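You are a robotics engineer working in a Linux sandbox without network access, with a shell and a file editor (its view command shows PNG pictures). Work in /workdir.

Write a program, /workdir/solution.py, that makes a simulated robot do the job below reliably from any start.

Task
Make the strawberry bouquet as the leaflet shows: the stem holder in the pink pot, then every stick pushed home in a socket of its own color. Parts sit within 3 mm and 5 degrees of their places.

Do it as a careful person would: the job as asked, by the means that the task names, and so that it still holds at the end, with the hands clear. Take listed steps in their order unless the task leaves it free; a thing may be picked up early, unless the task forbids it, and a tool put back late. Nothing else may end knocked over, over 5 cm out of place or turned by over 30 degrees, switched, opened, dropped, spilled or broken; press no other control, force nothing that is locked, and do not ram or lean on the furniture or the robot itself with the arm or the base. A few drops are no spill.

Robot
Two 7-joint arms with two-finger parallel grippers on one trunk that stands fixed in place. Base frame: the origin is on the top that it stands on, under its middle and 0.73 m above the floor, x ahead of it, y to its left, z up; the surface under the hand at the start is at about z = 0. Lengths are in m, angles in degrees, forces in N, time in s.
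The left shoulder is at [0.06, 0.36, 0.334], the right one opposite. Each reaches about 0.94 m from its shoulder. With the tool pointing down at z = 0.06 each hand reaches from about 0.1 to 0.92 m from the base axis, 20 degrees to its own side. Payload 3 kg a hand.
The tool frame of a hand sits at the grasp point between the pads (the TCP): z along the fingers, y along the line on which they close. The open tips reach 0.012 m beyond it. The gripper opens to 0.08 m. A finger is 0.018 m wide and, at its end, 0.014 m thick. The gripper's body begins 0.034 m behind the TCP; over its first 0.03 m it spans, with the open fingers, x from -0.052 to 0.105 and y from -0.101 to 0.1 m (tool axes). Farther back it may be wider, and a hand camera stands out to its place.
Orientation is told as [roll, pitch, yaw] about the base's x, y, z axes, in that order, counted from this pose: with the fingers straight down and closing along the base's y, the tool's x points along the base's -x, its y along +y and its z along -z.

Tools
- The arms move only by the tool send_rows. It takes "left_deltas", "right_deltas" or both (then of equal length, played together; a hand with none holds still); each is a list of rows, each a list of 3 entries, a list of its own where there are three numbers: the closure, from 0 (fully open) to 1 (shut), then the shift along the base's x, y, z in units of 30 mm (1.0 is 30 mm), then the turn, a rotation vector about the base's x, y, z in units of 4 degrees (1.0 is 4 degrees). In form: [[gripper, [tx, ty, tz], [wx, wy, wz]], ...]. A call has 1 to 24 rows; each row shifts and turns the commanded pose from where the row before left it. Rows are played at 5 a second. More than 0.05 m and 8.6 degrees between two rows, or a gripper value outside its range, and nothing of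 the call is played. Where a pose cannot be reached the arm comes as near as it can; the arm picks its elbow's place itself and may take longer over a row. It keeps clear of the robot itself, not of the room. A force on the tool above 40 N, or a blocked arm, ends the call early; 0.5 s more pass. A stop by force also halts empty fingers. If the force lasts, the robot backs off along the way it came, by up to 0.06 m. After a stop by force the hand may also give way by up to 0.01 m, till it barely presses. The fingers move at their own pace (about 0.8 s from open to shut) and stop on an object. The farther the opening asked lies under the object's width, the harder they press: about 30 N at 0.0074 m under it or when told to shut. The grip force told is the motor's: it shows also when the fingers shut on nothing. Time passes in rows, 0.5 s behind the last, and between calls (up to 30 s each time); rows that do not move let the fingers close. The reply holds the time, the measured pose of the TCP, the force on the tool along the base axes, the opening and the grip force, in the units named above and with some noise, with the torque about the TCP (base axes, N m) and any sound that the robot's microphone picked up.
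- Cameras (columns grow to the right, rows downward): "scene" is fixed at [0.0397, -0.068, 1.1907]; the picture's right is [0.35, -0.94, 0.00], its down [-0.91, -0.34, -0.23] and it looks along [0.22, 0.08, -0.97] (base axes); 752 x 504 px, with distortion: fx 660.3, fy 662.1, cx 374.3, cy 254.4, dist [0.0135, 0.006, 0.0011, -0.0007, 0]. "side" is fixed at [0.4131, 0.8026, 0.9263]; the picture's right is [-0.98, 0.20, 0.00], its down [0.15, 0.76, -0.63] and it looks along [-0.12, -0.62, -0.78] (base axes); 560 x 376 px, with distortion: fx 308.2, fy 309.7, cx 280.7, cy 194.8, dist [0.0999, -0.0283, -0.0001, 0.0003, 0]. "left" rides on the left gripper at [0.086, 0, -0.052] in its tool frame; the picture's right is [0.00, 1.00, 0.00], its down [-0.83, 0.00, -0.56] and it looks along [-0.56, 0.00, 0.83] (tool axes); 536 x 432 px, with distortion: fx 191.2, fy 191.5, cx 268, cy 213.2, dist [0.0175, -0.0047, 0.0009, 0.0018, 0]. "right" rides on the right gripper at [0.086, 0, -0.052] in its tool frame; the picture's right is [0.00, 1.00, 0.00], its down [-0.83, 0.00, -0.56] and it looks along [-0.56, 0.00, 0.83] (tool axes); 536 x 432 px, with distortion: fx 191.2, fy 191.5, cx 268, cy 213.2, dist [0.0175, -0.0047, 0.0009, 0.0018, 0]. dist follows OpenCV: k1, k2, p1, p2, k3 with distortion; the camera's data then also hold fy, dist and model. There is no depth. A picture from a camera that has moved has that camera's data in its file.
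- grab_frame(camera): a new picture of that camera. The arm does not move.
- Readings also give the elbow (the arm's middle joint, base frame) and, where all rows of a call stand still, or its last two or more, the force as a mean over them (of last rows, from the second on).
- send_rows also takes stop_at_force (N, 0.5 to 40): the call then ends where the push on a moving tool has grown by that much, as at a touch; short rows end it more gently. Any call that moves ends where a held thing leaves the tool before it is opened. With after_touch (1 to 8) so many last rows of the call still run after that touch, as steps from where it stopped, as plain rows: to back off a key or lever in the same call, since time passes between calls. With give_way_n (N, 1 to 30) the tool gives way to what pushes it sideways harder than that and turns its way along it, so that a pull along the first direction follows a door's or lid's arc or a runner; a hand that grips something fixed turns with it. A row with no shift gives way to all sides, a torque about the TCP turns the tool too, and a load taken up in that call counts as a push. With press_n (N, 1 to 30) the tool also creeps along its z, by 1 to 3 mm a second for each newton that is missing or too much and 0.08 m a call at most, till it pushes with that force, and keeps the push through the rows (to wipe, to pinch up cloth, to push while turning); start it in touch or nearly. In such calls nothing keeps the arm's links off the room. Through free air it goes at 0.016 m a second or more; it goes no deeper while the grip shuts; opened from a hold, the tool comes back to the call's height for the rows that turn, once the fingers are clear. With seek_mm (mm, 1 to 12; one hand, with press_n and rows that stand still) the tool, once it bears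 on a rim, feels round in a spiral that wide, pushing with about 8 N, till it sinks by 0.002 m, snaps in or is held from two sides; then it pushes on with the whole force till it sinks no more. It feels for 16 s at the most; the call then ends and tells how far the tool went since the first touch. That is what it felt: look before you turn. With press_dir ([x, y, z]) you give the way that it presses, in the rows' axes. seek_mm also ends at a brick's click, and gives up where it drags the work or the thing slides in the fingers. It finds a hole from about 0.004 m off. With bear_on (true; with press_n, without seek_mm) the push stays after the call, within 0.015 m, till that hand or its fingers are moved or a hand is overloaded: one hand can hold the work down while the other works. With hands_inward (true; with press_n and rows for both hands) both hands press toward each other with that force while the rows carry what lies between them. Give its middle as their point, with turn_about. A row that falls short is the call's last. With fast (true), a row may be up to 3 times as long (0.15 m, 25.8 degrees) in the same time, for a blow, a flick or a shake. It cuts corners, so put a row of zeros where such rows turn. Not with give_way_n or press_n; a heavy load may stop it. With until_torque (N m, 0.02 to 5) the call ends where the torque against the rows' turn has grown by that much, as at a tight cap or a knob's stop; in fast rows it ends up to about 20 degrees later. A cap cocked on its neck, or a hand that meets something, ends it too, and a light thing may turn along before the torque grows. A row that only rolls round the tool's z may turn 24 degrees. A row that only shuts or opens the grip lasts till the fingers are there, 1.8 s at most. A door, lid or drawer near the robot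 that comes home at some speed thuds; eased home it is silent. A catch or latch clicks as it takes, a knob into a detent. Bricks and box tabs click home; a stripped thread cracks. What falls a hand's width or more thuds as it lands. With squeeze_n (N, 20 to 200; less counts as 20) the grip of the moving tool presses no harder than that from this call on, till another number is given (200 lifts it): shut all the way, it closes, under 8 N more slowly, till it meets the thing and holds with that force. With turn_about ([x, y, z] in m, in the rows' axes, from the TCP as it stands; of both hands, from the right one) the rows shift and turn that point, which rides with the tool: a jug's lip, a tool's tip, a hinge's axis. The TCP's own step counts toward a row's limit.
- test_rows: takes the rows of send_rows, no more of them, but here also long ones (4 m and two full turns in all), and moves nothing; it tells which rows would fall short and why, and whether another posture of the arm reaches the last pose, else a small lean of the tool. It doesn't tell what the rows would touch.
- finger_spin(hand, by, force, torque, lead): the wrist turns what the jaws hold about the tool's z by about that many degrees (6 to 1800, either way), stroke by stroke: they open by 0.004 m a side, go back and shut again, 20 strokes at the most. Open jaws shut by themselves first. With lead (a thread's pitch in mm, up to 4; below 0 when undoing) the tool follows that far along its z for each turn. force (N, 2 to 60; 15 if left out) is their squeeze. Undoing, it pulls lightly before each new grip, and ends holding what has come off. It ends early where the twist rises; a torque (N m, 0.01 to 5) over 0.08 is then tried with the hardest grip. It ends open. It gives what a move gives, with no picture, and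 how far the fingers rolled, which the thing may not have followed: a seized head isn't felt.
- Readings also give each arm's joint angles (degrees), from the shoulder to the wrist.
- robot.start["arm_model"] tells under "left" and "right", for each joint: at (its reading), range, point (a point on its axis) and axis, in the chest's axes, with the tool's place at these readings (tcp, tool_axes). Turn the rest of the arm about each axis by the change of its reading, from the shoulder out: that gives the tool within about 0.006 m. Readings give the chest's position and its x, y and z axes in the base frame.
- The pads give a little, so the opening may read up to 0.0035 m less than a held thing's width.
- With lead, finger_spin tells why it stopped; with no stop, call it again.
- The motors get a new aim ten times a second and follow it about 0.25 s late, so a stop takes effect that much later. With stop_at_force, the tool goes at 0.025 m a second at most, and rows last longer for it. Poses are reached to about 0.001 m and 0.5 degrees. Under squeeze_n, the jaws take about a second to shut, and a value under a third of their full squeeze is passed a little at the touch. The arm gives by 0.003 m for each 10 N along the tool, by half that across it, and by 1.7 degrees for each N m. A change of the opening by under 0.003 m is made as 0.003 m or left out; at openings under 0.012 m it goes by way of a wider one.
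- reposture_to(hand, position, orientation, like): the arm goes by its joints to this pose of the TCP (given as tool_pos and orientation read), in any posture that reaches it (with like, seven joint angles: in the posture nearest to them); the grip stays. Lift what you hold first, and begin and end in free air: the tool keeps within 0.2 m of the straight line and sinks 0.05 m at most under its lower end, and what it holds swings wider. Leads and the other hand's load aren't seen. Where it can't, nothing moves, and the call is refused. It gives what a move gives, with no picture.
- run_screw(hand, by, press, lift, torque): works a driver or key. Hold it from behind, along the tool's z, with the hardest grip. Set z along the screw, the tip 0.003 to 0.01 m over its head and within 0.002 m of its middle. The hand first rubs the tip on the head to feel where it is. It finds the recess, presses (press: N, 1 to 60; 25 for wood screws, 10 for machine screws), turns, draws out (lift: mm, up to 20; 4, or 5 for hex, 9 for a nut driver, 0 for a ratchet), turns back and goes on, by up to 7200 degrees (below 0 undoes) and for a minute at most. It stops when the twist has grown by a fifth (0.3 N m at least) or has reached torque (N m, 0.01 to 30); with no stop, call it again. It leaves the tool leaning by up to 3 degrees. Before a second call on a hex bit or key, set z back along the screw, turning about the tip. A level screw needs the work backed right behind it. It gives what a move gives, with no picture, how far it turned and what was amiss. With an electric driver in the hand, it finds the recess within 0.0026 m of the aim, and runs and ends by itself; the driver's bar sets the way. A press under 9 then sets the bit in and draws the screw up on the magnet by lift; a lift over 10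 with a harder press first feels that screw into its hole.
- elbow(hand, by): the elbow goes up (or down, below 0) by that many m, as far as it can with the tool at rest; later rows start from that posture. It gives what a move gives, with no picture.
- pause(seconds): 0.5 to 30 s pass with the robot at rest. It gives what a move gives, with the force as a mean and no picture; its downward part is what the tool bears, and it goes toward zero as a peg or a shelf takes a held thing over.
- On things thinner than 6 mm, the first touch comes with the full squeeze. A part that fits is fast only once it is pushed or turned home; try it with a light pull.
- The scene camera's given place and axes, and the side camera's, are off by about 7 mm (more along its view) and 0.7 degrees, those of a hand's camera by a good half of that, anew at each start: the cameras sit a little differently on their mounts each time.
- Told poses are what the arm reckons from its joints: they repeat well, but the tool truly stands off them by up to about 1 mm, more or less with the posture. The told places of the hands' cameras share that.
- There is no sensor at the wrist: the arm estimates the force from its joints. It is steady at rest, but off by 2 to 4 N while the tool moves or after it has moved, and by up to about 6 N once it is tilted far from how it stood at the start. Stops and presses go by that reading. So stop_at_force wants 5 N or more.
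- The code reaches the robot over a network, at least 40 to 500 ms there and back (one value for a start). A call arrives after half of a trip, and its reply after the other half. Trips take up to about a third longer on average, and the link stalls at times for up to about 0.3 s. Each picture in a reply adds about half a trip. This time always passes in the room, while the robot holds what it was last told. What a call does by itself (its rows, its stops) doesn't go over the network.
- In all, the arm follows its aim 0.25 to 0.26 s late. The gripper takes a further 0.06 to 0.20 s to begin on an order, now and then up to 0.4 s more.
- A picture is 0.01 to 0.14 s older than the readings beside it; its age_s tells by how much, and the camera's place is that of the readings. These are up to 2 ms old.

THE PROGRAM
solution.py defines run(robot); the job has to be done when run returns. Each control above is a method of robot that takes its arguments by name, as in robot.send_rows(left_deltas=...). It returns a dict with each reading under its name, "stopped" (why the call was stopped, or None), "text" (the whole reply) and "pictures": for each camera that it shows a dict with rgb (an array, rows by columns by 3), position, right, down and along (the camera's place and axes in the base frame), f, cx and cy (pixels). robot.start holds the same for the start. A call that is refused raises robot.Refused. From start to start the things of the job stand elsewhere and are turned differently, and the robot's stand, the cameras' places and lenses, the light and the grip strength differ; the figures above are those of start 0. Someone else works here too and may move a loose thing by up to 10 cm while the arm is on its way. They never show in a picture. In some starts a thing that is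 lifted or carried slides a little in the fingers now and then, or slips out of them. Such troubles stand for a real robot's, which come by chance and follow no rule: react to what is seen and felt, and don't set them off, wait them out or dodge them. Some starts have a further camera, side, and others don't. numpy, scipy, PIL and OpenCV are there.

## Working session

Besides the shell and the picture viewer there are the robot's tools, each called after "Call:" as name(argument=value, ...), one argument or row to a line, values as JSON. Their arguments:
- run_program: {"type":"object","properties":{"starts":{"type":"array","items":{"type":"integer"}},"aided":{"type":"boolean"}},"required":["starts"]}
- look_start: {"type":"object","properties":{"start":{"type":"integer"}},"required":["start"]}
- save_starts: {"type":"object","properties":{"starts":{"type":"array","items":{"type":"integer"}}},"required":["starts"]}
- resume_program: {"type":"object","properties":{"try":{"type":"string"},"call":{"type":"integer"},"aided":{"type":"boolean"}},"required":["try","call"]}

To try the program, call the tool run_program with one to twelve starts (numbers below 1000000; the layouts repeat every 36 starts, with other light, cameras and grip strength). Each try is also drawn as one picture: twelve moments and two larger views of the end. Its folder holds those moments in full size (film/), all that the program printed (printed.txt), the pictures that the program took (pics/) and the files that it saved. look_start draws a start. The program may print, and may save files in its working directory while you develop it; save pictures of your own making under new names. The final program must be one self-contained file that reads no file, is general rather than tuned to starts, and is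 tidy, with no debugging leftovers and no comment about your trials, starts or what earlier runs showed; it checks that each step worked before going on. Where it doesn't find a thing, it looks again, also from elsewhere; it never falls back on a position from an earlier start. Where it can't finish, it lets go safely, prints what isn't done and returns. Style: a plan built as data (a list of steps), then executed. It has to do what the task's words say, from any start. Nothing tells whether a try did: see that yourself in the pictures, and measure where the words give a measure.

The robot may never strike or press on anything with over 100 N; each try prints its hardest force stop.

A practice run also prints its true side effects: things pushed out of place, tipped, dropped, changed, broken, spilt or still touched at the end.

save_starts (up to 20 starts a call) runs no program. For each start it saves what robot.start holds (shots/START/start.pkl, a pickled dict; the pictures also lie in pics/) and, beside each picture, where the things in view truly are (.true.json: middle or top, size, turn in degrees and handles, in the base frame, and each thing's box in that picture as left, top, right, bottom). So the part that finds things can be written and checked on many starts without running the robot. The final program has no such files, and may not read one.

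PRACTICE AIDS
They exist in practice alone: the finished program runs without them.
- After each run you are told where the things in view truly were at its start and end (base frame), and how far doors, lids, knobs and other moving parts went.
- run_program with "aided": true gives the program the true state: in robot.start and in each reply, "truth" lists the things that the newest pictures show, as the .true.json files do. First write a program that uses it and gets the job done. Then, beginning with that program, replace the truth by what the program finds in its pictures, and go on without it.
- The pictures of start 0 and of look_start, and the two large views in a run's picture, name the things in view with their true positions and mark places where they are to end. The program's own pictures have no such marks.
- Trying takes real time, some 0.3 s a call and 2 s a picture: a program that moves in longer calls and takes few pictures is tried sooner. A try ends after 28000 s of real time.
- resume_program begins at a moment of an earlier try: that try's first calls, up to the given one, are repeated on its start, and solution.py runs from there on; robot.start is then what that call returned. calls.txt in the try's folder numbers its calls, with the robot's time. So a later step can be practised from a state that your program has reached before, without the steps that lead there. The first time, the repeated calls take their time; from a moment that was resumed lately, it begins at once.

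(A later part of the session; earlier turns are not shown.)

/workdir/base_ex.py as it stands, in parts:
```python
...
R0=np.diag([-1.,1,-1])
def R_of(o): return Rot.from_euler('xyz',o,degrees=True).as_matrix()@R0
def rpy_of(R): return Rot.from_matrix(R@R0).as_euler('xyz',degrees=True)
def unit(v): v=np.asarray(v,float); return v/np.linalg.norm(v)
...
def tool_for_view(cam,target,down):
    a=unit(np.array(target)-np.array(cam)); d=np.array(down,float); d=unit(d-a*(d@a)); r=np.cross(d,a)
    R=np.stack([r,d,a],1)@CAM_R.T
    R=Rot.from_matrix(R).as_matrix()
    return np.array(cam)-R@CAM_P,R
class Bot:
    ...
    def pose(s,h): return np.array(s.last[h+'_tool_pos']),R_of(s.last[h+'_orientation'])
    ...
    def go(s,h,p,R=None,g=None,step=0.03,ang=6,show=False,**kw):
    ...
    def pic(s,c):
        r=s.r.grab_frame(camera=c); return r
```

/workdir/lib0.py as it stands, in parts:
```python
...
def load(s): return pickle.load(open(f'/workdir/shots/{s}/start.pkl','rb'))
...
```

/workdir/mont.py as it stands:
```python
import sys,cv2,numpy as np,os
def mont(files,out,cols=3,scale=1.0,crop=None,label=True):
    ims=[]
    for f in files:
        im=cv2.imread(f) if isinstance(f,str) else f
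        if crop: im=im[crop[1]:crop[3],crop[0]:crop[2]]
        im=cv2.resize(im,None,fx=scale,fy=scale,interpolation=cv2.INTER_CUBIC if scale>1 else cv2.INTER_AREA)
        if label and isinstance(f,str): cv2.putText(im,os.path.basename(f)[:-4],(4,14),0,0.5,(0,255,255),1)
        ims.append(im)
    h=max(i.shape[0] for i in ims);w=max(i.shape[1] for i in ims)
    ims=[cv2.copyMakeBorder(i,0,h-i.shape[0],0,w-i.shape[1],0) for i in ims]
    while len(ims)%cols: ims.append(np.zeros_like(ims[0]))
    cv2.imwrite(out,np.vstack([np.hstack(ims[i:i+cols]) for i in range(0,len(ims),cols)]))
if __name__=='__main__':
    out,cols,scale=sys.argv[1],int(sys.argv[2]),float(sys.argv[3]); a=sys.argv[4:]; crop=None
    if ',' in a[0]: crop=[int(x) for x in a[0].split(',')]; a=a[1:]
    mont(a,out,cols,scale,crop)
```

```bash
cd /workdir/runs/005_start21; grep -v -E '^(left|right)_(moment|elbow|joint|orient|force)|chest|^time_s|joints allow|^right_tool|^left_tool' printed.txt | cut -c1-200 | head -75; ls pics/*.png | tr '\n' ' '; cd pics; python3 ../../../mont.py /workdir/v/a.png 4 0.7 $(ls *.png | grep -v 000_ | tail -12)
```

```text
right t 2.1 err mm [-0.5 -0.7  0.3] deg 0.1 F [0.7, 0.3, -0.5] open 0.08 q [8.5, -28.0, 0.2, 144.1, 0.1, 63.8, 8.6] []
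[0, 0, 0] 3.3 [0.4499, -0.3005, 0.3502] [0.0, 0.0, 0.0]
[0, 0, 0] 4.4 [0.4499, -0.3005, 0.3502] [0.0, 0.0, 0.0]
[0.01, 0, 0] 5.6 [0.4499, -0.3005, 0.3502] [0.0, 0.0, 0.0]
[0.01, 0, 0] 6.7 [0.4499, -0.3004, 0.3502] [0.0, 0.0, 0.0]
[0.01, 0, 0] 7.9 [0.4506, -0.3, 0.3499] [0.0, 0.0, 0.0]
[0, 0, 0] 9.0 [0.4506, -0.3, 0.3501] [0.0, 0.0, 0.0]
[-0.03, 0, 0] 10.2 [0.4498, -0.3004, 0.3501] [0.0, 0.0, 0.0]
[0, 0, 0] 11.4 [0.4498, -0.3004, 0.35] [0.0, 0.0, 0.0]
left t 14.1 err mm [-0.5  0.2  0.2] deg 0.1 F [1.4, 0.9, -0.2] open 0.0323 q [21.0, 9.7, 17.4, 143.9, -6.5, 26.8, 46.9] []
left t 16.1 err mm [ 0.4  0.8 -0.5] deg 0.14 F [-0.6, 1.8, 1.5] open 0.0323 q [24.8, 22.0, 11.8, 141.8, -14.6, 17.3, 52.9] []
left_opening: 0.0138
left_grip_force: 41.2
right_opening: 0.08
right_grip_force: 0.1
left t 18.5 err mm [ 0.  -0.9  0. ] deg None F [0.1, 2.2, 1.0] open 0.0138 q [25.0, 21.9, 11.8, 141.8, -14.7, 17.3, 53.0] []
left t 20.3 err mm [-0.5  0.4  1.2] deg None F [0.1, 2.0, -1.5] open 0.0138 q [20.2, 4.9, 18.7, 143.8, -2.8, 31.6, 44.3] []
[-0.1, 2.0, -1.4]
   TRUTH {'name': 'stem holder', 'centre': [0.421, 0.064, 0.131], 'size': [0.109, 0.109, 0.055], 'yaw': -87.0, 'tilt': 0, 'foot_top_z': [0.104, 0.159]}
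left t 25.4 err mm [-0.1 -0.3 -0.3] deg None F [-1.4, 0.9, -1.6] open 0.0138 q [33.2, 2.2, 30.4, 147.8, -2.1, 30.3, 68.5] []
   TRUTH {'name': 'stem holder', 'centre': [0.256, -0.04, 0.13], 'size': [0.109, 0.109, 0.055], 'yaw': -87.0, 'tilt': 0, 'foot_top_z': [0.103, 0.158]}
left t 27.3 err mm [0.6 0.  0.2] deg None F [0.0, 1.4, 0.0] open 0.0138 q [33.3, 5.8, 29.6, 147.9, -6.1, 27.1, 71.3] []
STOP stopped in row 9 (left hand): the force on the tool changed by as much as was asked; the commanded pose now lies on the row's line, as far along as the tool got
left_opening: 0.0138
left_grip_force: 41.2
right_opening: 0.08
right_grip_force: 0.0
stopped in row 9 (left hand): the force on the tool changed by as much as was asked; the commanded pose now lies on the row's line, as far along as the tool got
left t 30.0 err mm [-0.3  0.2 37.1] deg None F [0.5, 1.1, 1.1] open 0.0138 q [35.2, 11.8, 26.3, 147.5, -13.7, 22.4, 76.7] []
   TRUTH {'name': 'stem holder', 'centre': [0.256, -0.041, 0.078], 'size': [0.109, 0.109, 0.055], 'yaw': -87.0, 'tilt': 0, 'foot_top_z': [0.05, 0.105]}
left t 32.3 err mm [ 0.   0.1 -0.1] deg None F [0.8, 0.9, -0.1] open 0.0317 q [35.2, 11.8, 26.3, 147.5, -13.7, 22.5, 76.8] []
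left t 34.1 err mm [-0.2  0.5 -0.4] deg None F [1.9, 3.6, -0.4] open 0.0317 q [33.2, -6.0, 31.1, 146.7, 5.1, 38.5, 63.2] []
   TRUTH {'name': 'stem holder', 'centre': [0.256, -0.041, 0.078], 'size': [0.109, 0.109, 0.055], 'yaw': -87.0, 'tilt': 0, 'foot_top_z': [0.05, 0.105]}
   TRUTH {'name': 'pink pot', 'centre': [0.256, -0.04, 0.038], 'size': [0.132, 0.13, 0.076], 'yaw': 114.0, 'tilt': 0, 'foot_top_z': [0.0, 0.076]}
left t 37.7 err mm [ 0.6 -0.2 -0.1] deg 0.38 F [-0.5, 1.4, 1.1] open 0.0317 q [25.4, 23.4, 25.5, 128.2, 19.9, 54.8, 35.7] []
left t 41.8 err mm [-1.   0.1  0.5] deg 0.14 F [1.4, 1.3, -1.5] open 0.0317 q [11.0, -43.5, 9.8, 161.9, 7.6, 61.4, 14.5] []
right t 44.5 err mm [0. 0. 0.] deg 0.25 F [0.5, 0.1, 1.0] open 0.052 q [28.8, -43.4, -18.4, 173.8, -16.3, 49.2, -19.1] []
right t 47.7 err mm [ 0.6  0.1 11.4] deg None F [0.4, -0.2, 2.1] open 0.052 q [60.5, -36.8, -64.1, 173.5, -56.6, 39.9, 6.2] []
left_opening: 0.0317
left_grip_force: 0.0
right_opening: 0.0306
right_grip_force: 14.4
right hand out of reach, approached as far as the arm can: row 1 (row 1: the arm would meet the robot's body; short by 0.011 m and 0.0 degrees)
right t 50.0 err mm [ 0.4  0.  11.3] deg None F [-0.1, -0.1, 0.6] open 0.0306 q [60.5, -36.8, -64.0, 173.6, -56.6, 39.8, 6.2] []
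left_opening: 0.0317
left_grip_force: 0.1
right_opening: 0.0302
right_grip_force: 20.0
right t 52.7 err mm [-0.6 -0.2 -0.2] deg None F [0.4, 1.0, -1.2] open 0.0302 q [57.1, -43.3, -58.5, 173.7, -53.4, 46.9, 4.9] []
STOP stopped in row 3 (right hand): the arm was blocked (forearm on something outside); the commanded pose is now the measured one
right t 54.4 err mm [  -3.4   -2.3 -118.6] deg None F [0.1, 0.9, -1.9] open 0.0302 q [55.7, -48.3, -53.7, 173.0, -49.5, 54.2, 3.2] []
   TRUTH {'name': 'gold strawberry skewer', 'centre': [0.326, -0.293, 0.123], 'size': [0.034, 0.034, 0.143], 'yaw': 122.0, 'tilt': 1, 'foot_top_z': [0.051, 0.195]}
right t 58.0 err mm [-0.2  1.   0.2] deg 0.14 F [-0.5, 1.0, -1.6] open 0.0302 q [83.0, -25.3, -25.6, 156.3, -14.3, 47.8, 69.2] []
   TRUTH {'name': 'gold strawberry skewer', 'centre': [0.256, -0.041, 0.186], 'size': [0.034, 0.034, 0.143], 'yaw': 76.0, 'tilt': 1, 'foot_top_z': [0.114, 0.258]}
right t 59.8 err mm [ 0.1 -0.2  0.4] deg None F [0.9, 0.0, 0.0] open 0.0302 q [82.8, -24.8, -25.5, 156.5, -14.1, 47.1, 69.5] []
   TRUTH {'name': 'gold strawberry skewer', 'centre': [0.256, -0.041, 0.183], 'size': [0.034, 0.034, 0.143], 'yaw': 76.0, 'tilt': 1, 'foot_top_z': [0.111, 0.255]}
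left t 63.8 err mm [34.1 65.  25.9] deg 34.63 F [0.6, 1.5, 1.3] open 0.0317 q [-15.3, -82.3, 59.7, 173.6, 89.6, 82.8, -69.6] []
0 [0.2558, -0.0402, 0.2395] [-0.5, 0.5, -1.1] 0.0302 None []
1 [0.2556, -0.0402, 0.2372] [-0.8, -1.1, -0.6] 0.0302 None []
2 [0.2558, -0.0403, 0.235] [0.0, -1.1, -0.4] 0.0302 None []
3 [0.2557, -0.0403, 0.2337] [-0.9, -1.2, -0.6] 0.0302 None []
4 [0.2556, -0.0397, 0.2317] [-0.3, 0.0, -0.6] 0.0302 None []
5 [0.2562, -0.0407, 0.2294] [-0.7, 1.5, -0.3] 0.03 None []
6 [0.2562, -0.0408, 0.2273] [0.3, 1.6, -1.1] 0.03 None []
7 [0.2561, -0.0405, 0.225] [0.2, 1.7, -1.1] 0.03 None []
8 [0.2562, -0.0407, 0.2236] [0.4, 0.3, -0.1] 0.03 None []
9 [0.2562, -0.0405, 0.2214] [0.9, -0.2, -0.9] 0.03 None []
10 [0.256, -0.0403, 0.2194] [0.8, 0.2, 0.3] 0.03 None []
11 [0.256, -0.0406, 0.2173] [-0.3, -0.6, -0.5] 0.03 None []
12 [0.256, -0.0405, 0.2154] [-0.1, -0.5, -1.0] 0.03 None []
13 [0.2562, -0.0405, 0.2132] [-0.1, -0.4, -0.7] 0.03 None []
14 [0.2563, -0.0403, 0.2116] [0.6, 0.0, -0.3] 0.03 None []
15 [0.2562, -0.04, 0.2096] [0.6, -0.4, 1.5] 0.03 None []
16 [0.2564, -0.0398, 0.2096] [0.6, -1.0, 5.8] 0.03 None []
17 [0.257, -0.0394, 0.2095] [1.4, -1.5, 10.4] 0.03 None []
pics/000_left.png pics/000_right.png pics/000_scene.png pics/000_side.png pics/014_left.png pics/020_left.png pics/022_left.png pics/026_left.png pics/029_left.png pics/030_scene.png pics/032_left.png pics/036_right.png pics/039_right.png pics/041_right.png pics/045_right.png pics/048_right.png pics/050_right.png pics/053_left.png pics/080_right.png pics/081_left.png pics/085_right.png pics/086_left.png 
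```

View /workdir/runs/005_start21/film.png

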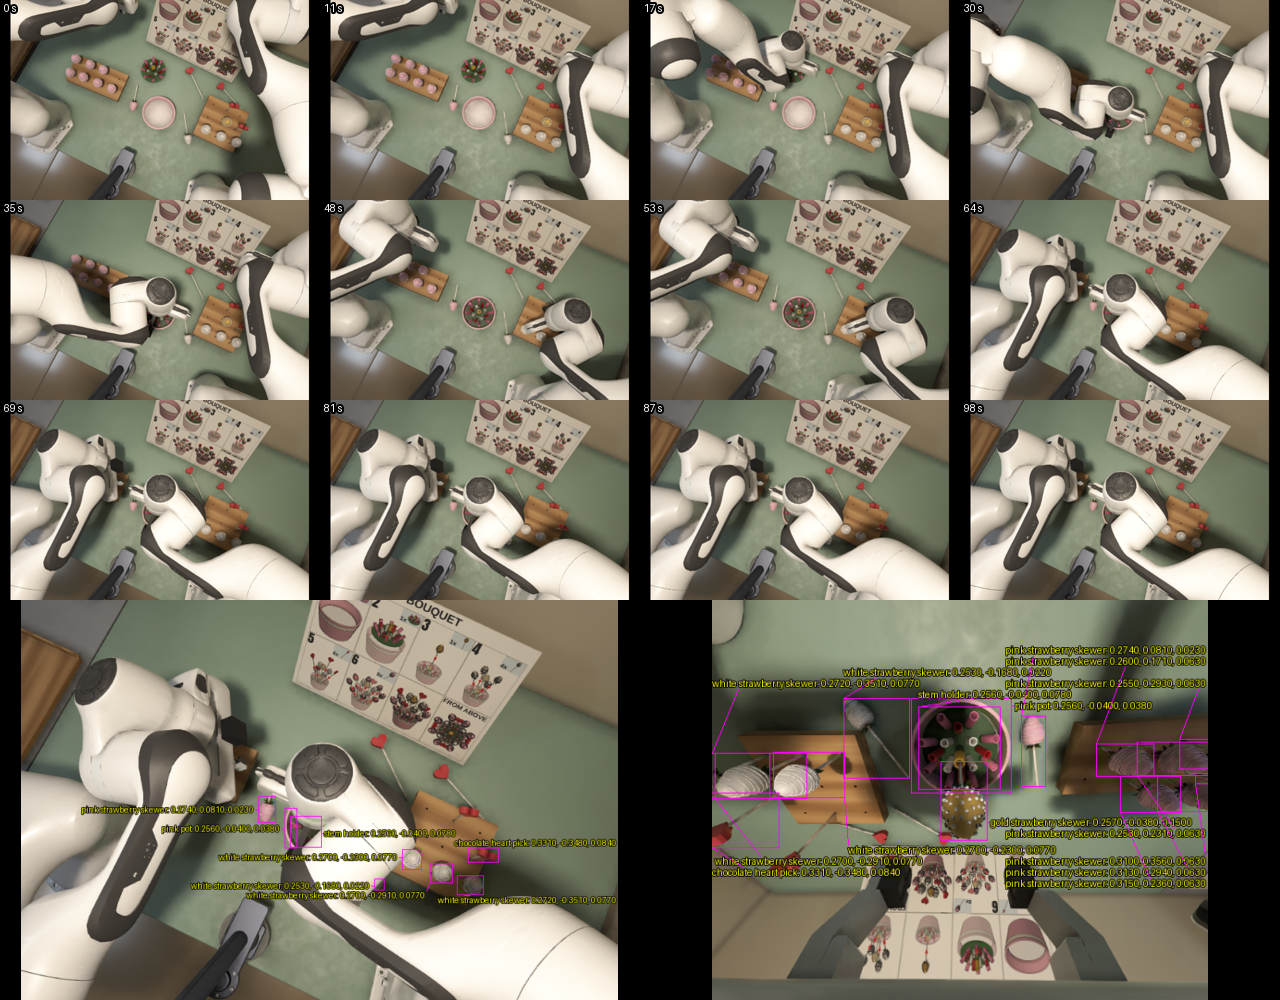

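View /workdir/v/a.png

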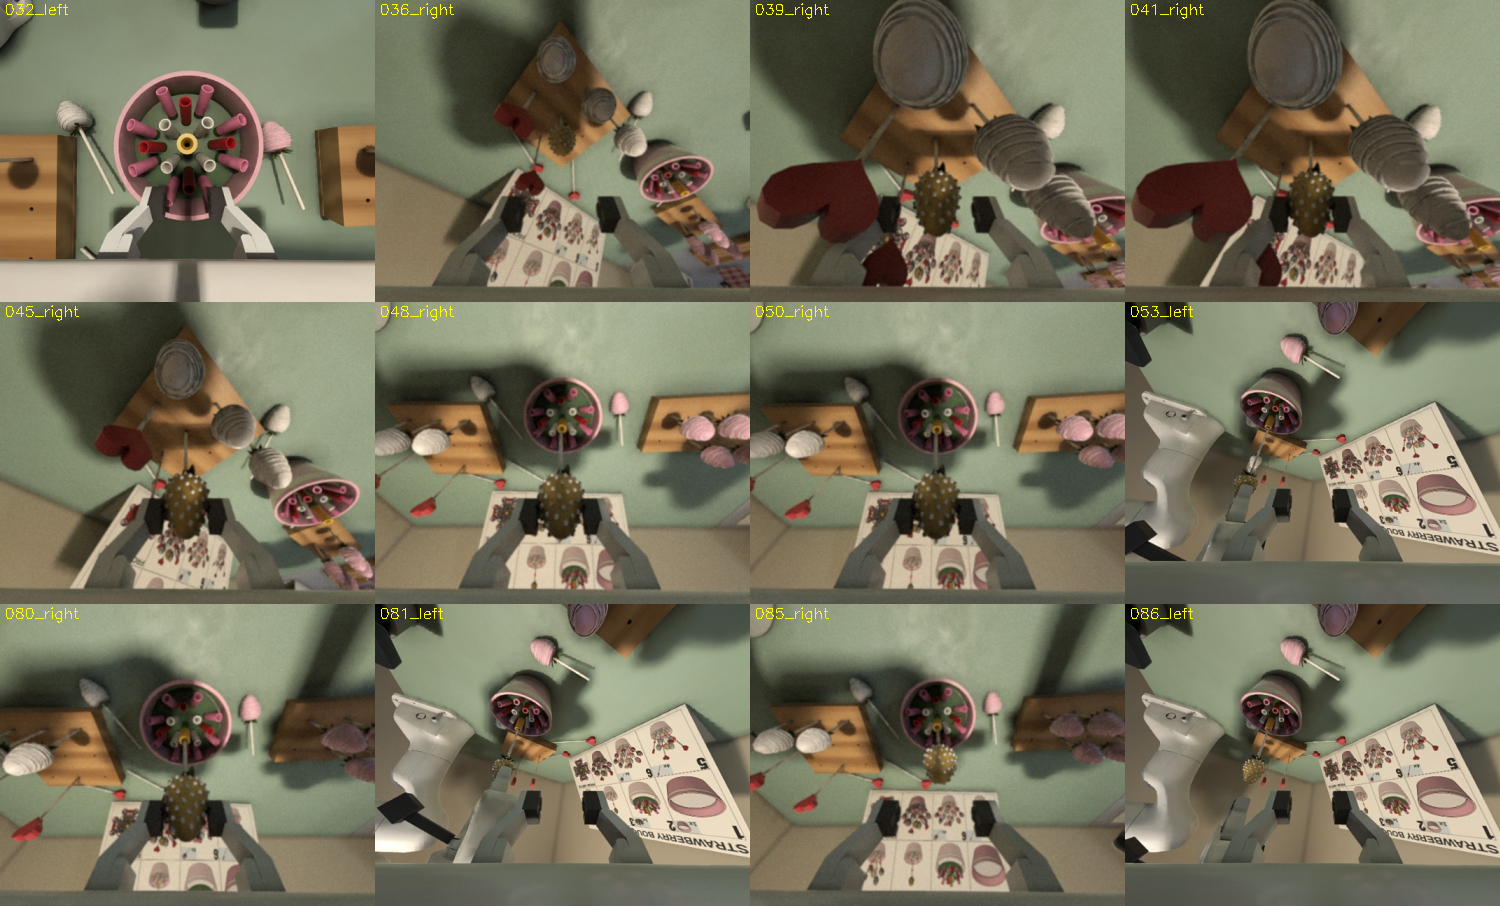

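```bash
cd /workdir; grep -n -E 'hardest|stops so|STOP|out of reach' runs/005_start21/printed.txt | cut -c1-220; cat > kin.py <<'E'
import numpy as np
from scipy.spatial.transform import Rotation as Rot
class Kin:
    def __init__(s,start,h):
        m=start['arm_model'][h]; s.m=m
        s.at=np.array(m['at']); s.pt=np.array(m['point']); s.ax=np.array(m['axis']); s.ax/=np.linalg.norm(s.ax,axis=1)[:,None]
        s.tcp=np.array(m['tcp']); s.R=np.array(m['tool_axes']).T; s.c=np.array(start['chest position'])
    def fk(s,q):
        R=np.eye(3);t=s.c.copy();P=[];A=[]
        for i in range(7):
            P.append(R@s.pt[i]+t);A.append(R@s.ax[i])
            Ri=Rot.from_rotvec(s.ax[i]*np.radians(q[i]-s.at[i])).as_matrix()
            t=t+R@(s.pt[i]-Ri@s.pt[i]);R=R@Ri
        return np.array(P),np.array(A),R@s.tcp+t,R@s.R
E
python3 - <<'E'
from lib0 import *; from kin import *
np.set_printoptions(precision=4,suppress=True)
st=load(21)
for h in('left','right'):
    k=Kin(st,h); print(h,*k.fk(np.zeros(7)),sep='\n')
k=Kin(st,'right'); print(k.fk([55.7,-48.3,-53.7,173,-49.5,54.2,3.2])[0])
from mont import mont
mont([f'shots/{s}/pics/000_side.png' for s in (0,2,5,8,9,12,21,23,27)],'v/a.png',3,0.9)
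for s in (0,2,5,8,9,12,21,23,27): print(s,load(s)['pictures']['side']['position'])
E
```

```text
39:STOP stopped in row 9 (left hand): the force on the tool changed by as much as was asked; the commanded pose now lies on the row's line, as far along as the tool got
88:right hand out of reach, approached as far as the arm can: row 1 (row 1: the arm would meet the robot's body; short by 0.011 m and 0.0 degrees)
114:STOP stopped in row 3 (right hand): the arm was blocked (forearm on something outside); the commanded pose is now the measured one
164:hardest press of base, trunk or arm so far: 479 N
165:stops so far: 1
left
[[ 0.06    0.3601  0.3339]
 [ 0.06    0.3601  0.3339]
 [ 0.06    0.3601  0.6499]
 [ 0.1425  0.3601  0.65  ]
 [ 0.0599  0.36    1.0339]
 [ 0.0599  0.36    1.0339]
 [-0.0281  0.3601  1.141 ]]
[[ 0.      0.     -1.    ]
 [ 0.0001  1.      0.    ]
 [ 0.     -0.     -1.    ]
 [ 0.      1.      0.    ]
 [ 0.0001  0.0001 -1.    ]
 [ 0.      1.      0.0001]
 [ 0.      0.0001 -1.    ]]
[-0.0281  0.3601  1.241 ]
[[ 1.      0.0001 -0.    ]
 [-0.0001  1.     -0.0001]
 [ 0.      0.0001  1.    ]]
right
[[ 0.06   -0.3599  0.3339]
 [ 0.06   -0.3599  0.3339]
 [ 0.06   -0.3599  0.6499]
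 [ 0.1425 -0.3599  0.6499]
 [ 0.0601 -0.3599  1.0339]
 [ 0.0601 -0.3599  1.0339]
 [-0.0279 -0.3599  1.1408]]
[[ 0.      0.      1.    ]
 [ 0.0001  1.      0.    ]
 [ 0.     -0.      1.    ]
 [ 0.0001  1.     -0.    ]
 [ 0.0001  0.      1.    ]
 [ 0.      1.      0.    ]
 [ 0.0001 -0.      1.    ]]
[-0.0279 -0.3599  1.2408]
[[ 1.      0.      0.0001]
 [-0.      1.     -0.    ]
 [-0.0001  0.      1.    ]]
[[ 0.06   -0.3599  0.3339]
 [ 0.06   -0.3599  0.3339]
 [-0.073  -0.5548  0.5441]
 [ 0.0003 -0.5654  0.5806]
 [ 0.2706 -0.3531  0.3906]
 [ 0.2706 -0.3531  0.3906]
 [ 0.327  -0.2894  0.2813]]
0 [0.4131 0.8026 0.9263]
2 [0.1372 1.0394 0.8331]
5 [0.1938 0.6621 0.7618]
8 [0.1058 0.8746 0.7016]
9 [0.0457 0.8923 0.7287]
12 [0.2005 0.8157 0.9182]
21 [0.0775 0.6857 0.7618]
23 [0.5856 0.7677 0.7021]
27 [0.0472 0.8684 0.8288]
```

View /workdir/v/a.png

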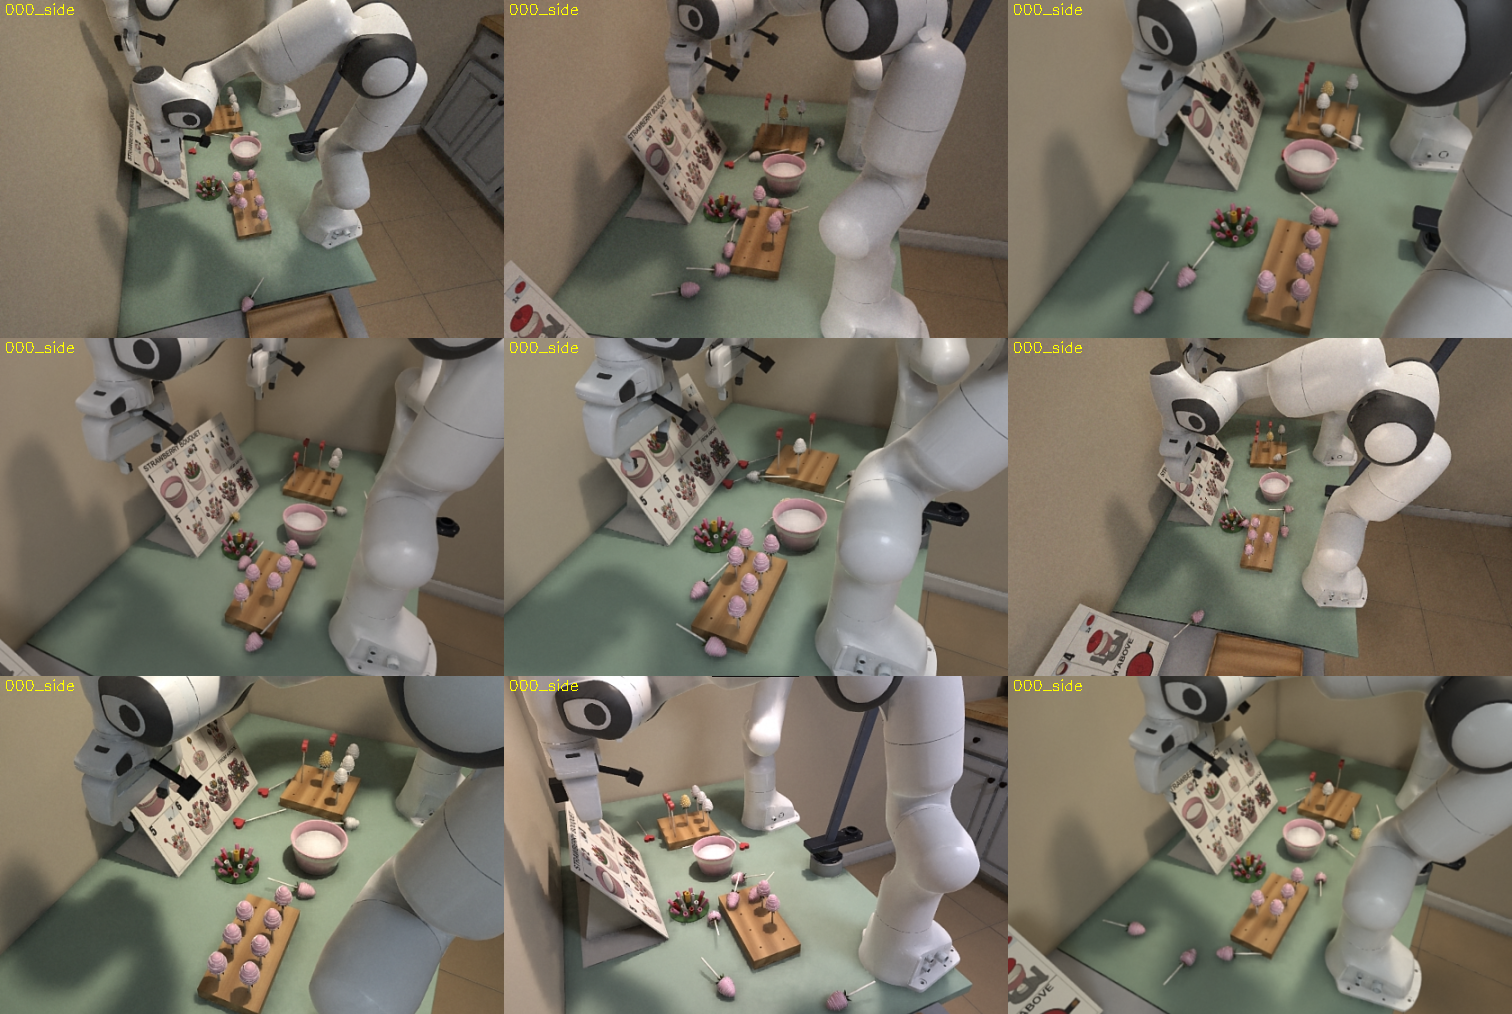

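```bash
cd /workdir
cat > kin.py <<'E'
import numpy as np
from scipy.spatial.transform import Rotation as Rot
SIGN={'right':np.ones(7),'left':np.array([-1,1,-1,1,-1,1,-1.])}
SH={'left':np.array([.06,.36,.334]),'right':np.array([.06,-.36,.334])}
OFF=np.array([[0,0,0],[0,0,0],[0,0,0],[.0825,0,.316],[-.0825,0,.384],[0,0,0],[-.088,0,.107]])
def rz(a):
    c,s=np.cos(a),np.sin(a);R=np.zeros(np.shape(a)+(3,3));R[...,0,0]=c;R[...,1,1]=c;R[...,0,1]=-s;R[...,1,0]=s;R[...,2,2]=1;return R
def ry(a):
    c,s=np.cos(a),np.sin(a);R=np.zeros(np.shape(a)+(3,3));R[...,0,0]=c;R[...,2,2]=c;R[...,0,2]=s;R[...,2,0]=-s;R[...,1,1]=1;return R
def fk(h,q):
    q=np.asarray(q);R=np.broadcast_to(np.eye(3),q.shape[:-1]+(3,3));p=np.broadcast_to(SH[h],q.shape[:-1]+(3,));Ps=[];Rs=[]
    for i in range(7):
        p=p+R@OFF[i];R=R@(ry if i%2 else rz)(q[...,i]);Ps.append(p);Rs.append(R)
    Ps.append(p+R[...,2]*.1);Rs.append(R)
    return np.stack(Ps,-2),np.stack(Rs,-3)
def jac(h,q):
    P,R=fk(h,q);A=np.array([R[i][:,1 if i%2 else 2] for i in range(7)])
    return np.vstack([np.cross(A,P[7]-P[:7]).T,A.T]),P[7],R[7]
def canon(h,r): return np.radians(r)*SIGN[h]
def reading(h,q): return np.degrees(q)*SIGN[h]
E
python3 - <<'E'
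import re,ast
from kin import *
np.set_printoptions(precision=1,suppress=True,linewidth=150)
for run,h,q0 in (('004_start21','left',[10.0,-16.6,4.4,141.1,1.6,55.6,13.4]),('005_start21','left',[10.0,-16.6,4.4,141.1,1.6,55.6,13.4])):
  Q=[q0]+[ast.literal_eval(re.search(r' q (\[.*?\])',l).group(1)) for l in open(f'runs/{run}/printed.txt') if l.startswith(h+' t ')]
  for a,b in zip(Q[:13],Q[1:14]):
    q=canon(h,a);_,p0,R0=jac(h,q);_,p1,R1=jac(h,canon(h,b));w=Rot.from_matrix(R1@R0.T).as_rotvec()
    if np.linalg.norm(p1-p0)<.01: continue
    for t in np.linspace(0,1,40)[1:]:
        for k in range(2):
            J,p,R=jac(h,q);e=np.r_[p0+(p1-p0)*t-p,Rot.from_matrix(Rot.from_rotvec(w*t).as_matrix()@R0@R.T).as_rotvec()]
            q=q+np.linalg.pinv(J)@e
    print(np.array(b),'minnorm-real',reading(h,q)-b)
E
```

```text
[ 21.    9.4  17.  139.1   4.2  39.4  34.7] minnorm-real [ 0.1 -0.  -0.1 -0.   0.   0.  -0. ]
[ 20.6  21.4  14.7 133.4   1.2  34.2  33.7] minnorm-real [ 0. -0. -0. -0.  0.  0. -0.]
[ 14.7  35.9  16.7 113.3   8.2  61.6  25.3] minnorm-real [-0.1  0.   0.1  0.  -0.1 -0.   0.1]
[ 28.4  18.9   7.  135.8   7.   33.6  74.4] minnorm-real [-0.1  0.   0.1  0.  -0.1 -0.   0. ]
[ 14.8  22.1  21.6 132.9  -4.6  35.3  -5.9] minnorm-real [-0.2  0.   0.2 -0.  -0.2  0.   0.1]
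[  9.6  16.5  27.2 142.9 -16.2  22.4 -39.5] minnorm-real [-0.1  0.   0.1 -0.  -0.1  0.   0. ]
[ 13.8  16.2  19.6 122.8   9.8  64.3  28.2] minnorm-real [-0.3  0.   0.3  0.  -0.1 -0.   0.1]
[ 22.8  19.6  28.2 128.6  20.   58.2  37.1] minnorm-real [-0.2  0.   0.2  0.  -0.1 -0.   0.1]
[ 28.9  11.   29.  140.2  14.2  40.   46.3] minnorm-real [-0.1  0.   0.1  0.  -0.  -0.   0. ]
[ 13.7 -28.9  11.1 152.    6.6  56.8  19.9] minnorm-real [-0. -0.  0. -0.  0.  0. -0.]
[ 11.3  11.4  15.  137.1 -20.1  23.2  43.4] minnorm-real [ 0.7 -0.  -0.7  0.   0.3 -0.  -0.2]
[ 22.   20.3  15.8 122.8 -24.1  31.3  56.8] minnorm-real [-0.3  0.   0.4 -0.  -0.2  0.   0.1]
[ 31.7  31.8  16.1 104.2 -25.5  39.7  63.6] minnorm-real [-0.4  0.1  0.4 -0.  -0.3  0.1  0.2]
[ 21.    9.7  17.4 143.9  -6.5  26.8  46.9] minnorm-real [ 0.2 -0.  -0.2  0.   0.1 -0.  -0.1]
[ 24.8  22.   11.8 141.8 -14.6  17.3  52.9] minnorm-real [-0.  0.  0. -0. -0.  0.  0.]
[ 20.2   4.9  18.7 143.8  -2.8  31.6  44.3] minnorm-real [ 0.1 -0.  -0.1  0.   0.  -0.  -0. ]
[ 33.2   2.2  30.4 147.8  -2.1  30.3  68.5] minnorm-real [-0.  0.  0. -0. -0.  0.  0.]
[ 33.3   5.8  29.6 147.9  -6.1  27.1  71.3] minnorm-real [ 0.1 -0.  -0.1  0.   0.  -0.  -0. ]
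[ 35.2  11.8  26.3 147.5 -13.7  22.4  76.7] minnorm-real [-0.1  0.   0.  -0.  -0.   0.   0. ]
[ 33.2  -6.   31.1 146.7   5.1  38.5  63.2] minnorm-real [ 0.5  0.  -0.5  0.  -0.1 -0.   0.1]
[ 25.4  23.4  25.5 128.2  19.9  54.8  35.7] minnorm-real [-0.3  0.1  0.3  0.  -0.1 -0.   0.1]
[ 11.  -43.5   9.8 161.9   7.6  61.4  14.5] minnorm-real [-0.2 -0.   0.2 -0.   0.2  0.  -0.1]
[-15.3 -82.3  59.7 173.6  89.6  82.8 -69.6] minnorm-real [ 65.9  35.4 -68.6   6.7 -65.7 -61.4  35.4]
```

```bash
cd /workdir; cat >> kin.py <<'E'
QLO=np.radians([-164,-99,-164,6,-164,-33,-209]);QHI=np.radians([164,99,164,174,164,179,119])
def ik(h,p,R,q7s=np.radians(np.arange(-204,116,4.)),margin=np.radians(4)):
    """p (N,3), R (N,3,3) -> index (M,), q (M,7)"""
    p=np.atleast_2d(p);R=R.reshape(-1,3,3)
    R6=R[:,None]@rz(-q7s)[None]
    v6=np.einsum('nkji,nj->nki',R6,SH[h]-p)+[-.088,0,.207]
    d2=(v6**2).sum(-1);a=np.hypot(.0825,.316);b=np.hypot(.0825,.384)
    c=(d2-a*a-b*b)/(2*a*b)
    q4=np.arccos(np.clip(c,-1,1))+np.arctan2(.0825,.316)+np.arctan2(.0825,.384)
    v4x=-(.0825*np.cos(q4)-.316*np.sin(q4)-.0825);v4z=-(.0825*np.sin(q4)+.316*np.cos(q4)+.384)
    m=np.hypot(v6[...,0],v6[...,2])
    n,k=np.nonzero((np.abs(c)<1)&(np.abs(v4z)<m)&(q4<QHI[3]-margin))
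    v6,R6,q4,v4x,v4z,m,q7=v6[n,k],R6[n,k],q4[n,k],v4x[n,k],v4z[n,k],m[n,k],q7s[k]
    out=[]
    for s in(1,-1):
        q6=(-np.arctan2(v6[:,0],v6[:,2])+s*np.arccos(v4z/m)+np.pi/2)%(2*np.pi)-np.pi/2
        wx=np.cos(q6)*v6[:,0]+np.sin(q6)*v6[:,2]
        q5=np.arctan2(-v6[:,1]*np.sign(v4x),wx*np.sign(v4x))
        R3=R6@ry(-q6)@rz(-q5)@ry(-q4)
        for t in(1,-1):
            q2=t*np.arccos(np.clip(R3[:,2,2],-1,1));q1=np.arctan2(t*R3[:,1,2],t*R3[:,0,2]);q3=np.arctan2(t*R3[:,2,1],-t*R3[:,2,0])
            out.append(np.stack([q1,q2,q3,q4,q5,q6,q7],1))
    q=np.concatenate(out);n=np.tile(n,4)
    ok=((q>QLO+margin)&(q<QHI-margin)).all(1)
    return n[ok],q[ok]
E
python3 - <<'E'
from kin import *
import time
np.set_printoptions(precision=3,suppress=True,linewidth=150)
q=canon('left',[20.6,21.4,14.7,133.4,1.2,34.2,33.7]);P,R=fk('left',q)
t=time.time();n,Q=ik('left',P[7],R[7]);print(len(Q),time.time()-t)
P2,R2=fk('left',Q);print(np.abs(P2[:,7]-P[7]).max(),np.abs(R2[:,7]-R[7]).max(),np.degrees(np.abs(Q-q).max(1).min()))
E
cat > ex_common.py <<'E'
def q_of(b,h): return canon(h,b.last[h+'_joint angles'])
def best_q(b,h,p,R):
    n,Q=ik(h,np.array(p,float),R,np.radians(np.arange(-204,116,1.)))
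    if not len(Q): return None
    P,_=fk(h,Q)
    c=((Q-q_of(b,h))**2).sum(1)*.1-5*P[:,3,2]+100*(P[:,3,1]<-.48)+Q[:,0]**2*.3
    return Q[c.argmin()]
def jump(b,h,p,R):
    q=best_q(b,h,p,R)
    if q is None: print('NO IK',h,p); return False
    t0=b.last['time_s'];q0=q_of(b,h)
    try: b.last=b.r.reposture_to(hand=h,position=[float(x) for x in p],orientation=[float(x) for x in rpy_of(R)],like=[float(x) for x in reading(h,q)])
    except b.r.Refused as e: print('REFUSED',h,np.round(reading(h,q)),e); return False
    p1,R1=b.pose(h)
    print('jump',h,'dq',round(np.degrees(np.abs(q-q0).max())),'dt',round(b.last['time_s']-t0,1),'qerr',np.round(np.degrees(q_of(b,h)-q),1),'err',np.round((p1-p)*1000,1),b.last['stopped'],[l for l in b.last['text'].split('\n') if not l.startswith(('left_','right_','chest','time_s')) and 'joints allow' not in l])
    return True
def frame(z,x):
    z=unit(z);x=np.array(x,float);x=unit(x-z*(x@z));return np.stack([x,np.cross(z,x),z],1)
E
cat > ex3.py <<'E'
def run(robot):
    b=Bot(robot)
    p=np.array([0.42,0.08,0.33])
    jump(b,'right',[0.45,-0.3,0.4],R0)
    jump(b,'left',p,R0)
    for s in (1,-1):
        print(robot.test_rows(left_deltas=[[0,[0,0,0],[0,0,s*4]]]*16)['text'][:700])
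    cam=p+[0,-0.22,0.07]
    jump(b,'right',*tool_for_view(cam,p+[0,0,0.06],[0,0,1]))
    for yaw,g in ((0,0),(45,0),(90,0),(90,1),(45,1),(0,1),(-45,1),(-90,1),(-90,.5)):
        b.g['left']=g
        b.go('left',p,R_of([0,0,yaw])); b.pic('right')
    b.go('left',p,R0,g=0)
    jump(b,'left',p+[0,0.0,0.05],frame([0,-1,-0.6],[-1,0,0]))
    b.pic('right')
    jump(b,'left',[0.4,0.25,0.4],R0)
    for g in (0,.25,.5,.75,1):
        b.go('left',[0.4,0.25,0.4],R0,g=g); b.go('left',[0.4,0.25,0.4],R0,g=g); b.pic('left')
    b.g['left']=.5;b.g['right']=.94
    # closeness of the two hands
    c=np.array([0.38,0.0,0.33]); zb=unit([0,1,-1]); za=unit([0,-1,-1])
    jump(b,'right',c-zb*0.1,frame(zb,[0,-1,-1]))
    jump(b,'left',c+zb*0.045,frame(za,[0,1,-1]))
    b.go('left',c+zb*0.045,None,g=.94)
    for d in (0.05,0.02,0.0,-0.01):
        r=b.go('right',c-zb*d,None,g=.35,step=.01); print([l for l in r['text'].split('\n') if 'reach' in l])
    b.pic('right');b.pic('left');b.pic('side')
E
cat base_ex.py kin.py ex_common.py ex3.py > solution.py
```

```text
38 0.0004961490631103516
4.440892098500626e-16 8.326672684688674e-16 3.715419941224366
```

Call:
run_program(
  starts=[21],
  aided=true,
)

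```text
start 21: the program ran to its end; ended at 78 s after 52 calls; force stops 0; side effects: none; picture: runs/006_start21/film.png
truly, at the start (base frame, m): pink pot middle [0.256, -0.04, 0.038], turned 114.0 degrees; stem holder middle [0.422, 0.064, 0.028], turned -87.0 degrees; gold strawberry skewer middle [0.329, -0.29, 0.077], turned 121.0 degrees; white strawberry skewer middle [0.27, -0.23, 0.077], turned 175.0 degrees; white strawberry skewer middle [0.27, -0.291, 0.077], turned 18.0 degrees; white strawberry skewer middle [0.272, -0.351, 0.077], turned -60.0 degrees; white strawberry skewer middle [0.253, -0.168, 0.022], turned -30.0 degrees; pink strawberry skewer middle [0.25, 0.351, 0.063], turned -111.0 degrees; pink strawberry skewer middle [0.255, 0.293, 0.063], turned -95.0 degrees; pink strawberry skewer middle [0.258, 0.231, 0.063], turned 150.0 degrees; pink strawberry skewer middle [0.26, 0.171, 0.063], turned -3.0 degrees; pink strawberry skewer middle [0.31, 0.356, 0.063], turned 134.0 degrees; pink strawberry skewer middle [0.313, 0.294, 0.063], turned -126.0 degrees; pink strawberry skewer middle [0.315, 0.236, 0.063], turned -81.0 degrees; pink strawberry skewer middle [0.274, 0.081, 0.023], turned -74.0 degrees; chocolate heart pick middle [0.331, -0.348, 0.084], turned 92.0 degrees
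truly, at the end (base frame, m): pink pot middle [0.256, -0.04, 0.038], turned 114.0 degrees; stem holder middle [0.422, 0.064, 0.028], turned -87.0 degrees; gold strawberry skewer middle [0.329, -0.29, 0.077], turned 121.0 degrees; white strawberry skewer middle [0.27, -0.23, 0.077], turned 175.0 degrees; white strawberry skewer middle [0.27, -0.291, 0.077], turned 18.0 degrees; white strawberry skewer middle [0.272, -0.351, 0.077], turned -60.0 degrees; white strawberry skewer middle [0.253, -0.168, 0.022], turned -30.0 degrees; pink strawberry skewer middle [0.25, 0.351, 0.063], turned -111.0 degrees; pink strawberry skewer middle [0.255, 0.293, 0.063], turned -95.0 degrees; pink strawberry skewer middle [0.258, 0.231, 0.063], turned 150.0 degrees; pink strawberry skewer middle [0.26, 0.171, 0.063], turned -3.0 degrees; pink strawberry skewer middle [0.31, 0.356, 0.063], turned 134.0 degrees; pink strawberry skewer middle [0.313, 0.294, 0.063], turned -126.0 degrees; pink strawberry skewer middle [0.315, 0.236, 0.063], turned -81.0 degrees; pink strawberry skewer middle [0.274, 0.081, 0.023], turned -74.0 degrees; chocolate heart pick middle [0.331, -0.348, 0.084], turned 92.0 degrees
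.8, 4.1, 59.8, -55.2] []
left t 34.1 err mm [ 0.5 -0.2 -0.2] deg 0.3 F [-0.4, 1.8, -1.4] open 0.04 q [23.3, -16.0, 13.8, 136.1, 4.4, 59.2, -55.5] []
left t 38.9 err mm [ 0.6 -0.1  0.1] deg 0.41 F [-0.7, 2.7, -0.5] open 0.08 q [12.3, -17.0, 24.1, 135.9, 8.3, 59.8, 31.4] []
jump left dq 66 dt 2.7 qerr [-0.4 -0.   0.4  0.   0.3 -0.  -0.1] err [-0.2  0.4  0.5] None []
jump left dq 66 dt 3.6 qerr [-0.2  0.   0.2 -0.1  0.2 -0.1 -0.2] err [0.3 0.2 0.2] None []
left t 46.3 err mm [-0.2 -0.2 -0.3] deg 0.0 F [2.1, 0.1, -0.4] open 0.08 q [2.1, -37.8, 13.1, 143.0, 8.2, 74.1, 10.2] []
left t 47.5 err mm [-0.1  0.  -0.3] deg 0.0 F [2.1, 0.0, -0.4] open 0.08 q [2.0, -37.7, 13.0, 143.0, 8.2, 74.1, 10.2] []
left t 49.7 err mm [-0.1  0.  -0.2] deg 0.0 F [1.9, 0.0, -0.4] open 0.06 q [2.0, -37.7, 13.0, 143.0, 8.2, 74.1, 10.2] []
left t 50.9 err mm [-0.3 -0.1  0.8] deg 0.0 F [1.6, 0.0, -0.4] open 0.06 q [2.0, -37.8, 13.0, 142.9, 8.2, 74.3, 10.2] []
left t 53.3 err mm [ 0.8  0.2 -0.2] deg 0.0 F [2.4, 0.8, 0.1] open 0.04 q [2.0, -37.6, 13.0, 142.9, 8.2, 74.0, 10.1] []
left t 54.4 err mm [-0.2 -0.4 -0.1] deg 0.0 F [1.9, 1.2, -0.3] open 0.04 q [2.1, -37.7, 13.0, 143.0, 8.2, 74.1, 10.2] []
left t 56.4 err mm [-0.2 -0.3 -0.2] deg 0.0 F [1.9, 0.9, -0.3] open 0.02 q [2.1, -37.7, 13.0, 143.0, 8.2, 74.1, 10.2] []
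left t 57.7 err mm [ 0.5  0.9 -0.1] deg 0.0 F [2.2, 0.6, -0.3] open 0.02 q [2.0, -37.6, 12.9, 143.0, 8.2, 74.1, 10.1] []
left t 60.0 err mm [-0.5 -0.5  0.5] deg 0.0 F [1.1, 1.0, -0.4] open 0.0 q [2.1, -37.8, 13.1, 143.0, 8.3, 74.2, 10.2] []
left t 61.2 err mm [-0.3  0.6  0.5] deg 0.0 F [1.4, 1.4, -0.8] open 0.0 q [2.0, -37.7, 12.9, 143.0, 8.2, 74.2, 10.1] []
jump right dq 8 dt 2.0 qerr [ 1.6  0.2 -1.3  0.1 -0.7 -0.9  0.3] err [ 0.   0.2 -0. ] None []
jump left dq 118 dt 3.9 qerr [-0.6  0.2  0.5  0.1 -0.  -0.2  0.5] err [-0.2 -0.1 -0.2] None []
left t 68.5 err mm [-0.3 -0.2 -0.3] deg None F [-1.1, 0.0, -0.1] open 0.004 q [10.3, -22.7, 27.7, 152.0, 76.5, 45.2, -108.4] []
right t 70.6 err mm [-0.6  0.1  0.2] deg None F [1.2, 2.3, -2.8] open 0.052 q [17.7, -29.0, 17.7, 149.4, 65.0, 49.5, -96.2] []
[]
right t 72.3 err mm [-0.1 -0.6 -0.2] deg None F [1.4, 2.6, -1.7] open 0.052 q [19.2, -24.6, 19.9, 148.7, 68.5, 44.8, -98.4] []
[]
right t 74.0 err mm [0.1 0.5 0.9] deg None F [0.7, 2.8, -1.1] open 0.052 q [20.1, -21.4, 21.4, 147.8, 70.7, 41.9, -99.7] []
[]
right t 75.4 err mm [ 0.  -0.4 -0.8] deg None F [0.6, 1.4, -0.1] open 0.052 q [20.6, -19.7, 22.1, 147.5, 72.1, 40.3, -100.8] []
[]
```

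```bash
cd /workdir; d=$(ls -d runs/* | tail -1); cut -c1-400 $d/printed.txt | grep -v ' t .* err mm'; ls $d/pics/*.png | wc -l
```

```text
jump right dq 29 dt 1.9 qerr [ 0.1 -0.1 -0.1  0.1 -0.  -0.1  0. ] err [-0.3 -0.2  0.1] None []
jump left dq 22 dt 1.9 qerr [-0.4  0.2  0.3 -0.1  0.2  0.1 -0.3] err [ 0.1 -0.4  0.1] None []
left hand would fall short: row 8, 9, 10, 11, 12, 13, 14, 15, 16 (row 8: the arm would meet the robot's body; short by 0.0 m and 5.0 degrees; another posture of the arm reaches the last pose)
every row is in reach
jump right dq 104 dt 4.7 qerr [ 1.3  0.2 -1.2 -0.1 -0.5 -0.3  0.1] err [ 0.1 -0.4 -0.1] None []
jump left dq 66 dt 2.7 qerr [-0.4 -0.   0.4  0.   0.3 -0.  -0.1] err [-0.2  0.4  0.5] None []
jump left dq 66 dt 3.6 qerr [-0.2  0.   0.2 -0.1  0.2 -0.1 -0.2] err [0.3 0.2 0.2] None []
jump right dq 8 dt 2.0 qerr [ 1.6  0.2 -1.3  0.1 -0.7 -0.9  0.3] err [ 0.   0.2 -0. ] None []
jump left dq 118 dt 3.9 qerr [-0.6  0.2  0.5  0.1 -0.  -0.2  0.5] err [-0.2 -0.1 -0.2] None []
[]
[]
[]
[]
22
```

```bash
cd /workdir/runs/006_start21/pics; ls *.png | tr '\n' ' '; python3 ../../../mont.py /workdir/v/a.png 3 1.6 108,70,428,330 $(ls *right.png | grep -v 000_ | head -9);  python3 ../../../mont.py /workdir/v/b.png 3 0.9 $(ls *.png | grep -v 000_ | tail -9)
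```

```text
000_left.png 000_right.png 000_scene.png 000_side.png 008_right.png 010_right.png 013_right.png 015_right.png 018_right.png 020_right.png 023_right.png 025_right.png 028_right.png 032_right.png 037_left.png 040_left.png 044_left.png 047_left.png 051_left.png 061_right.png 062_left.png 063_side.png 
```

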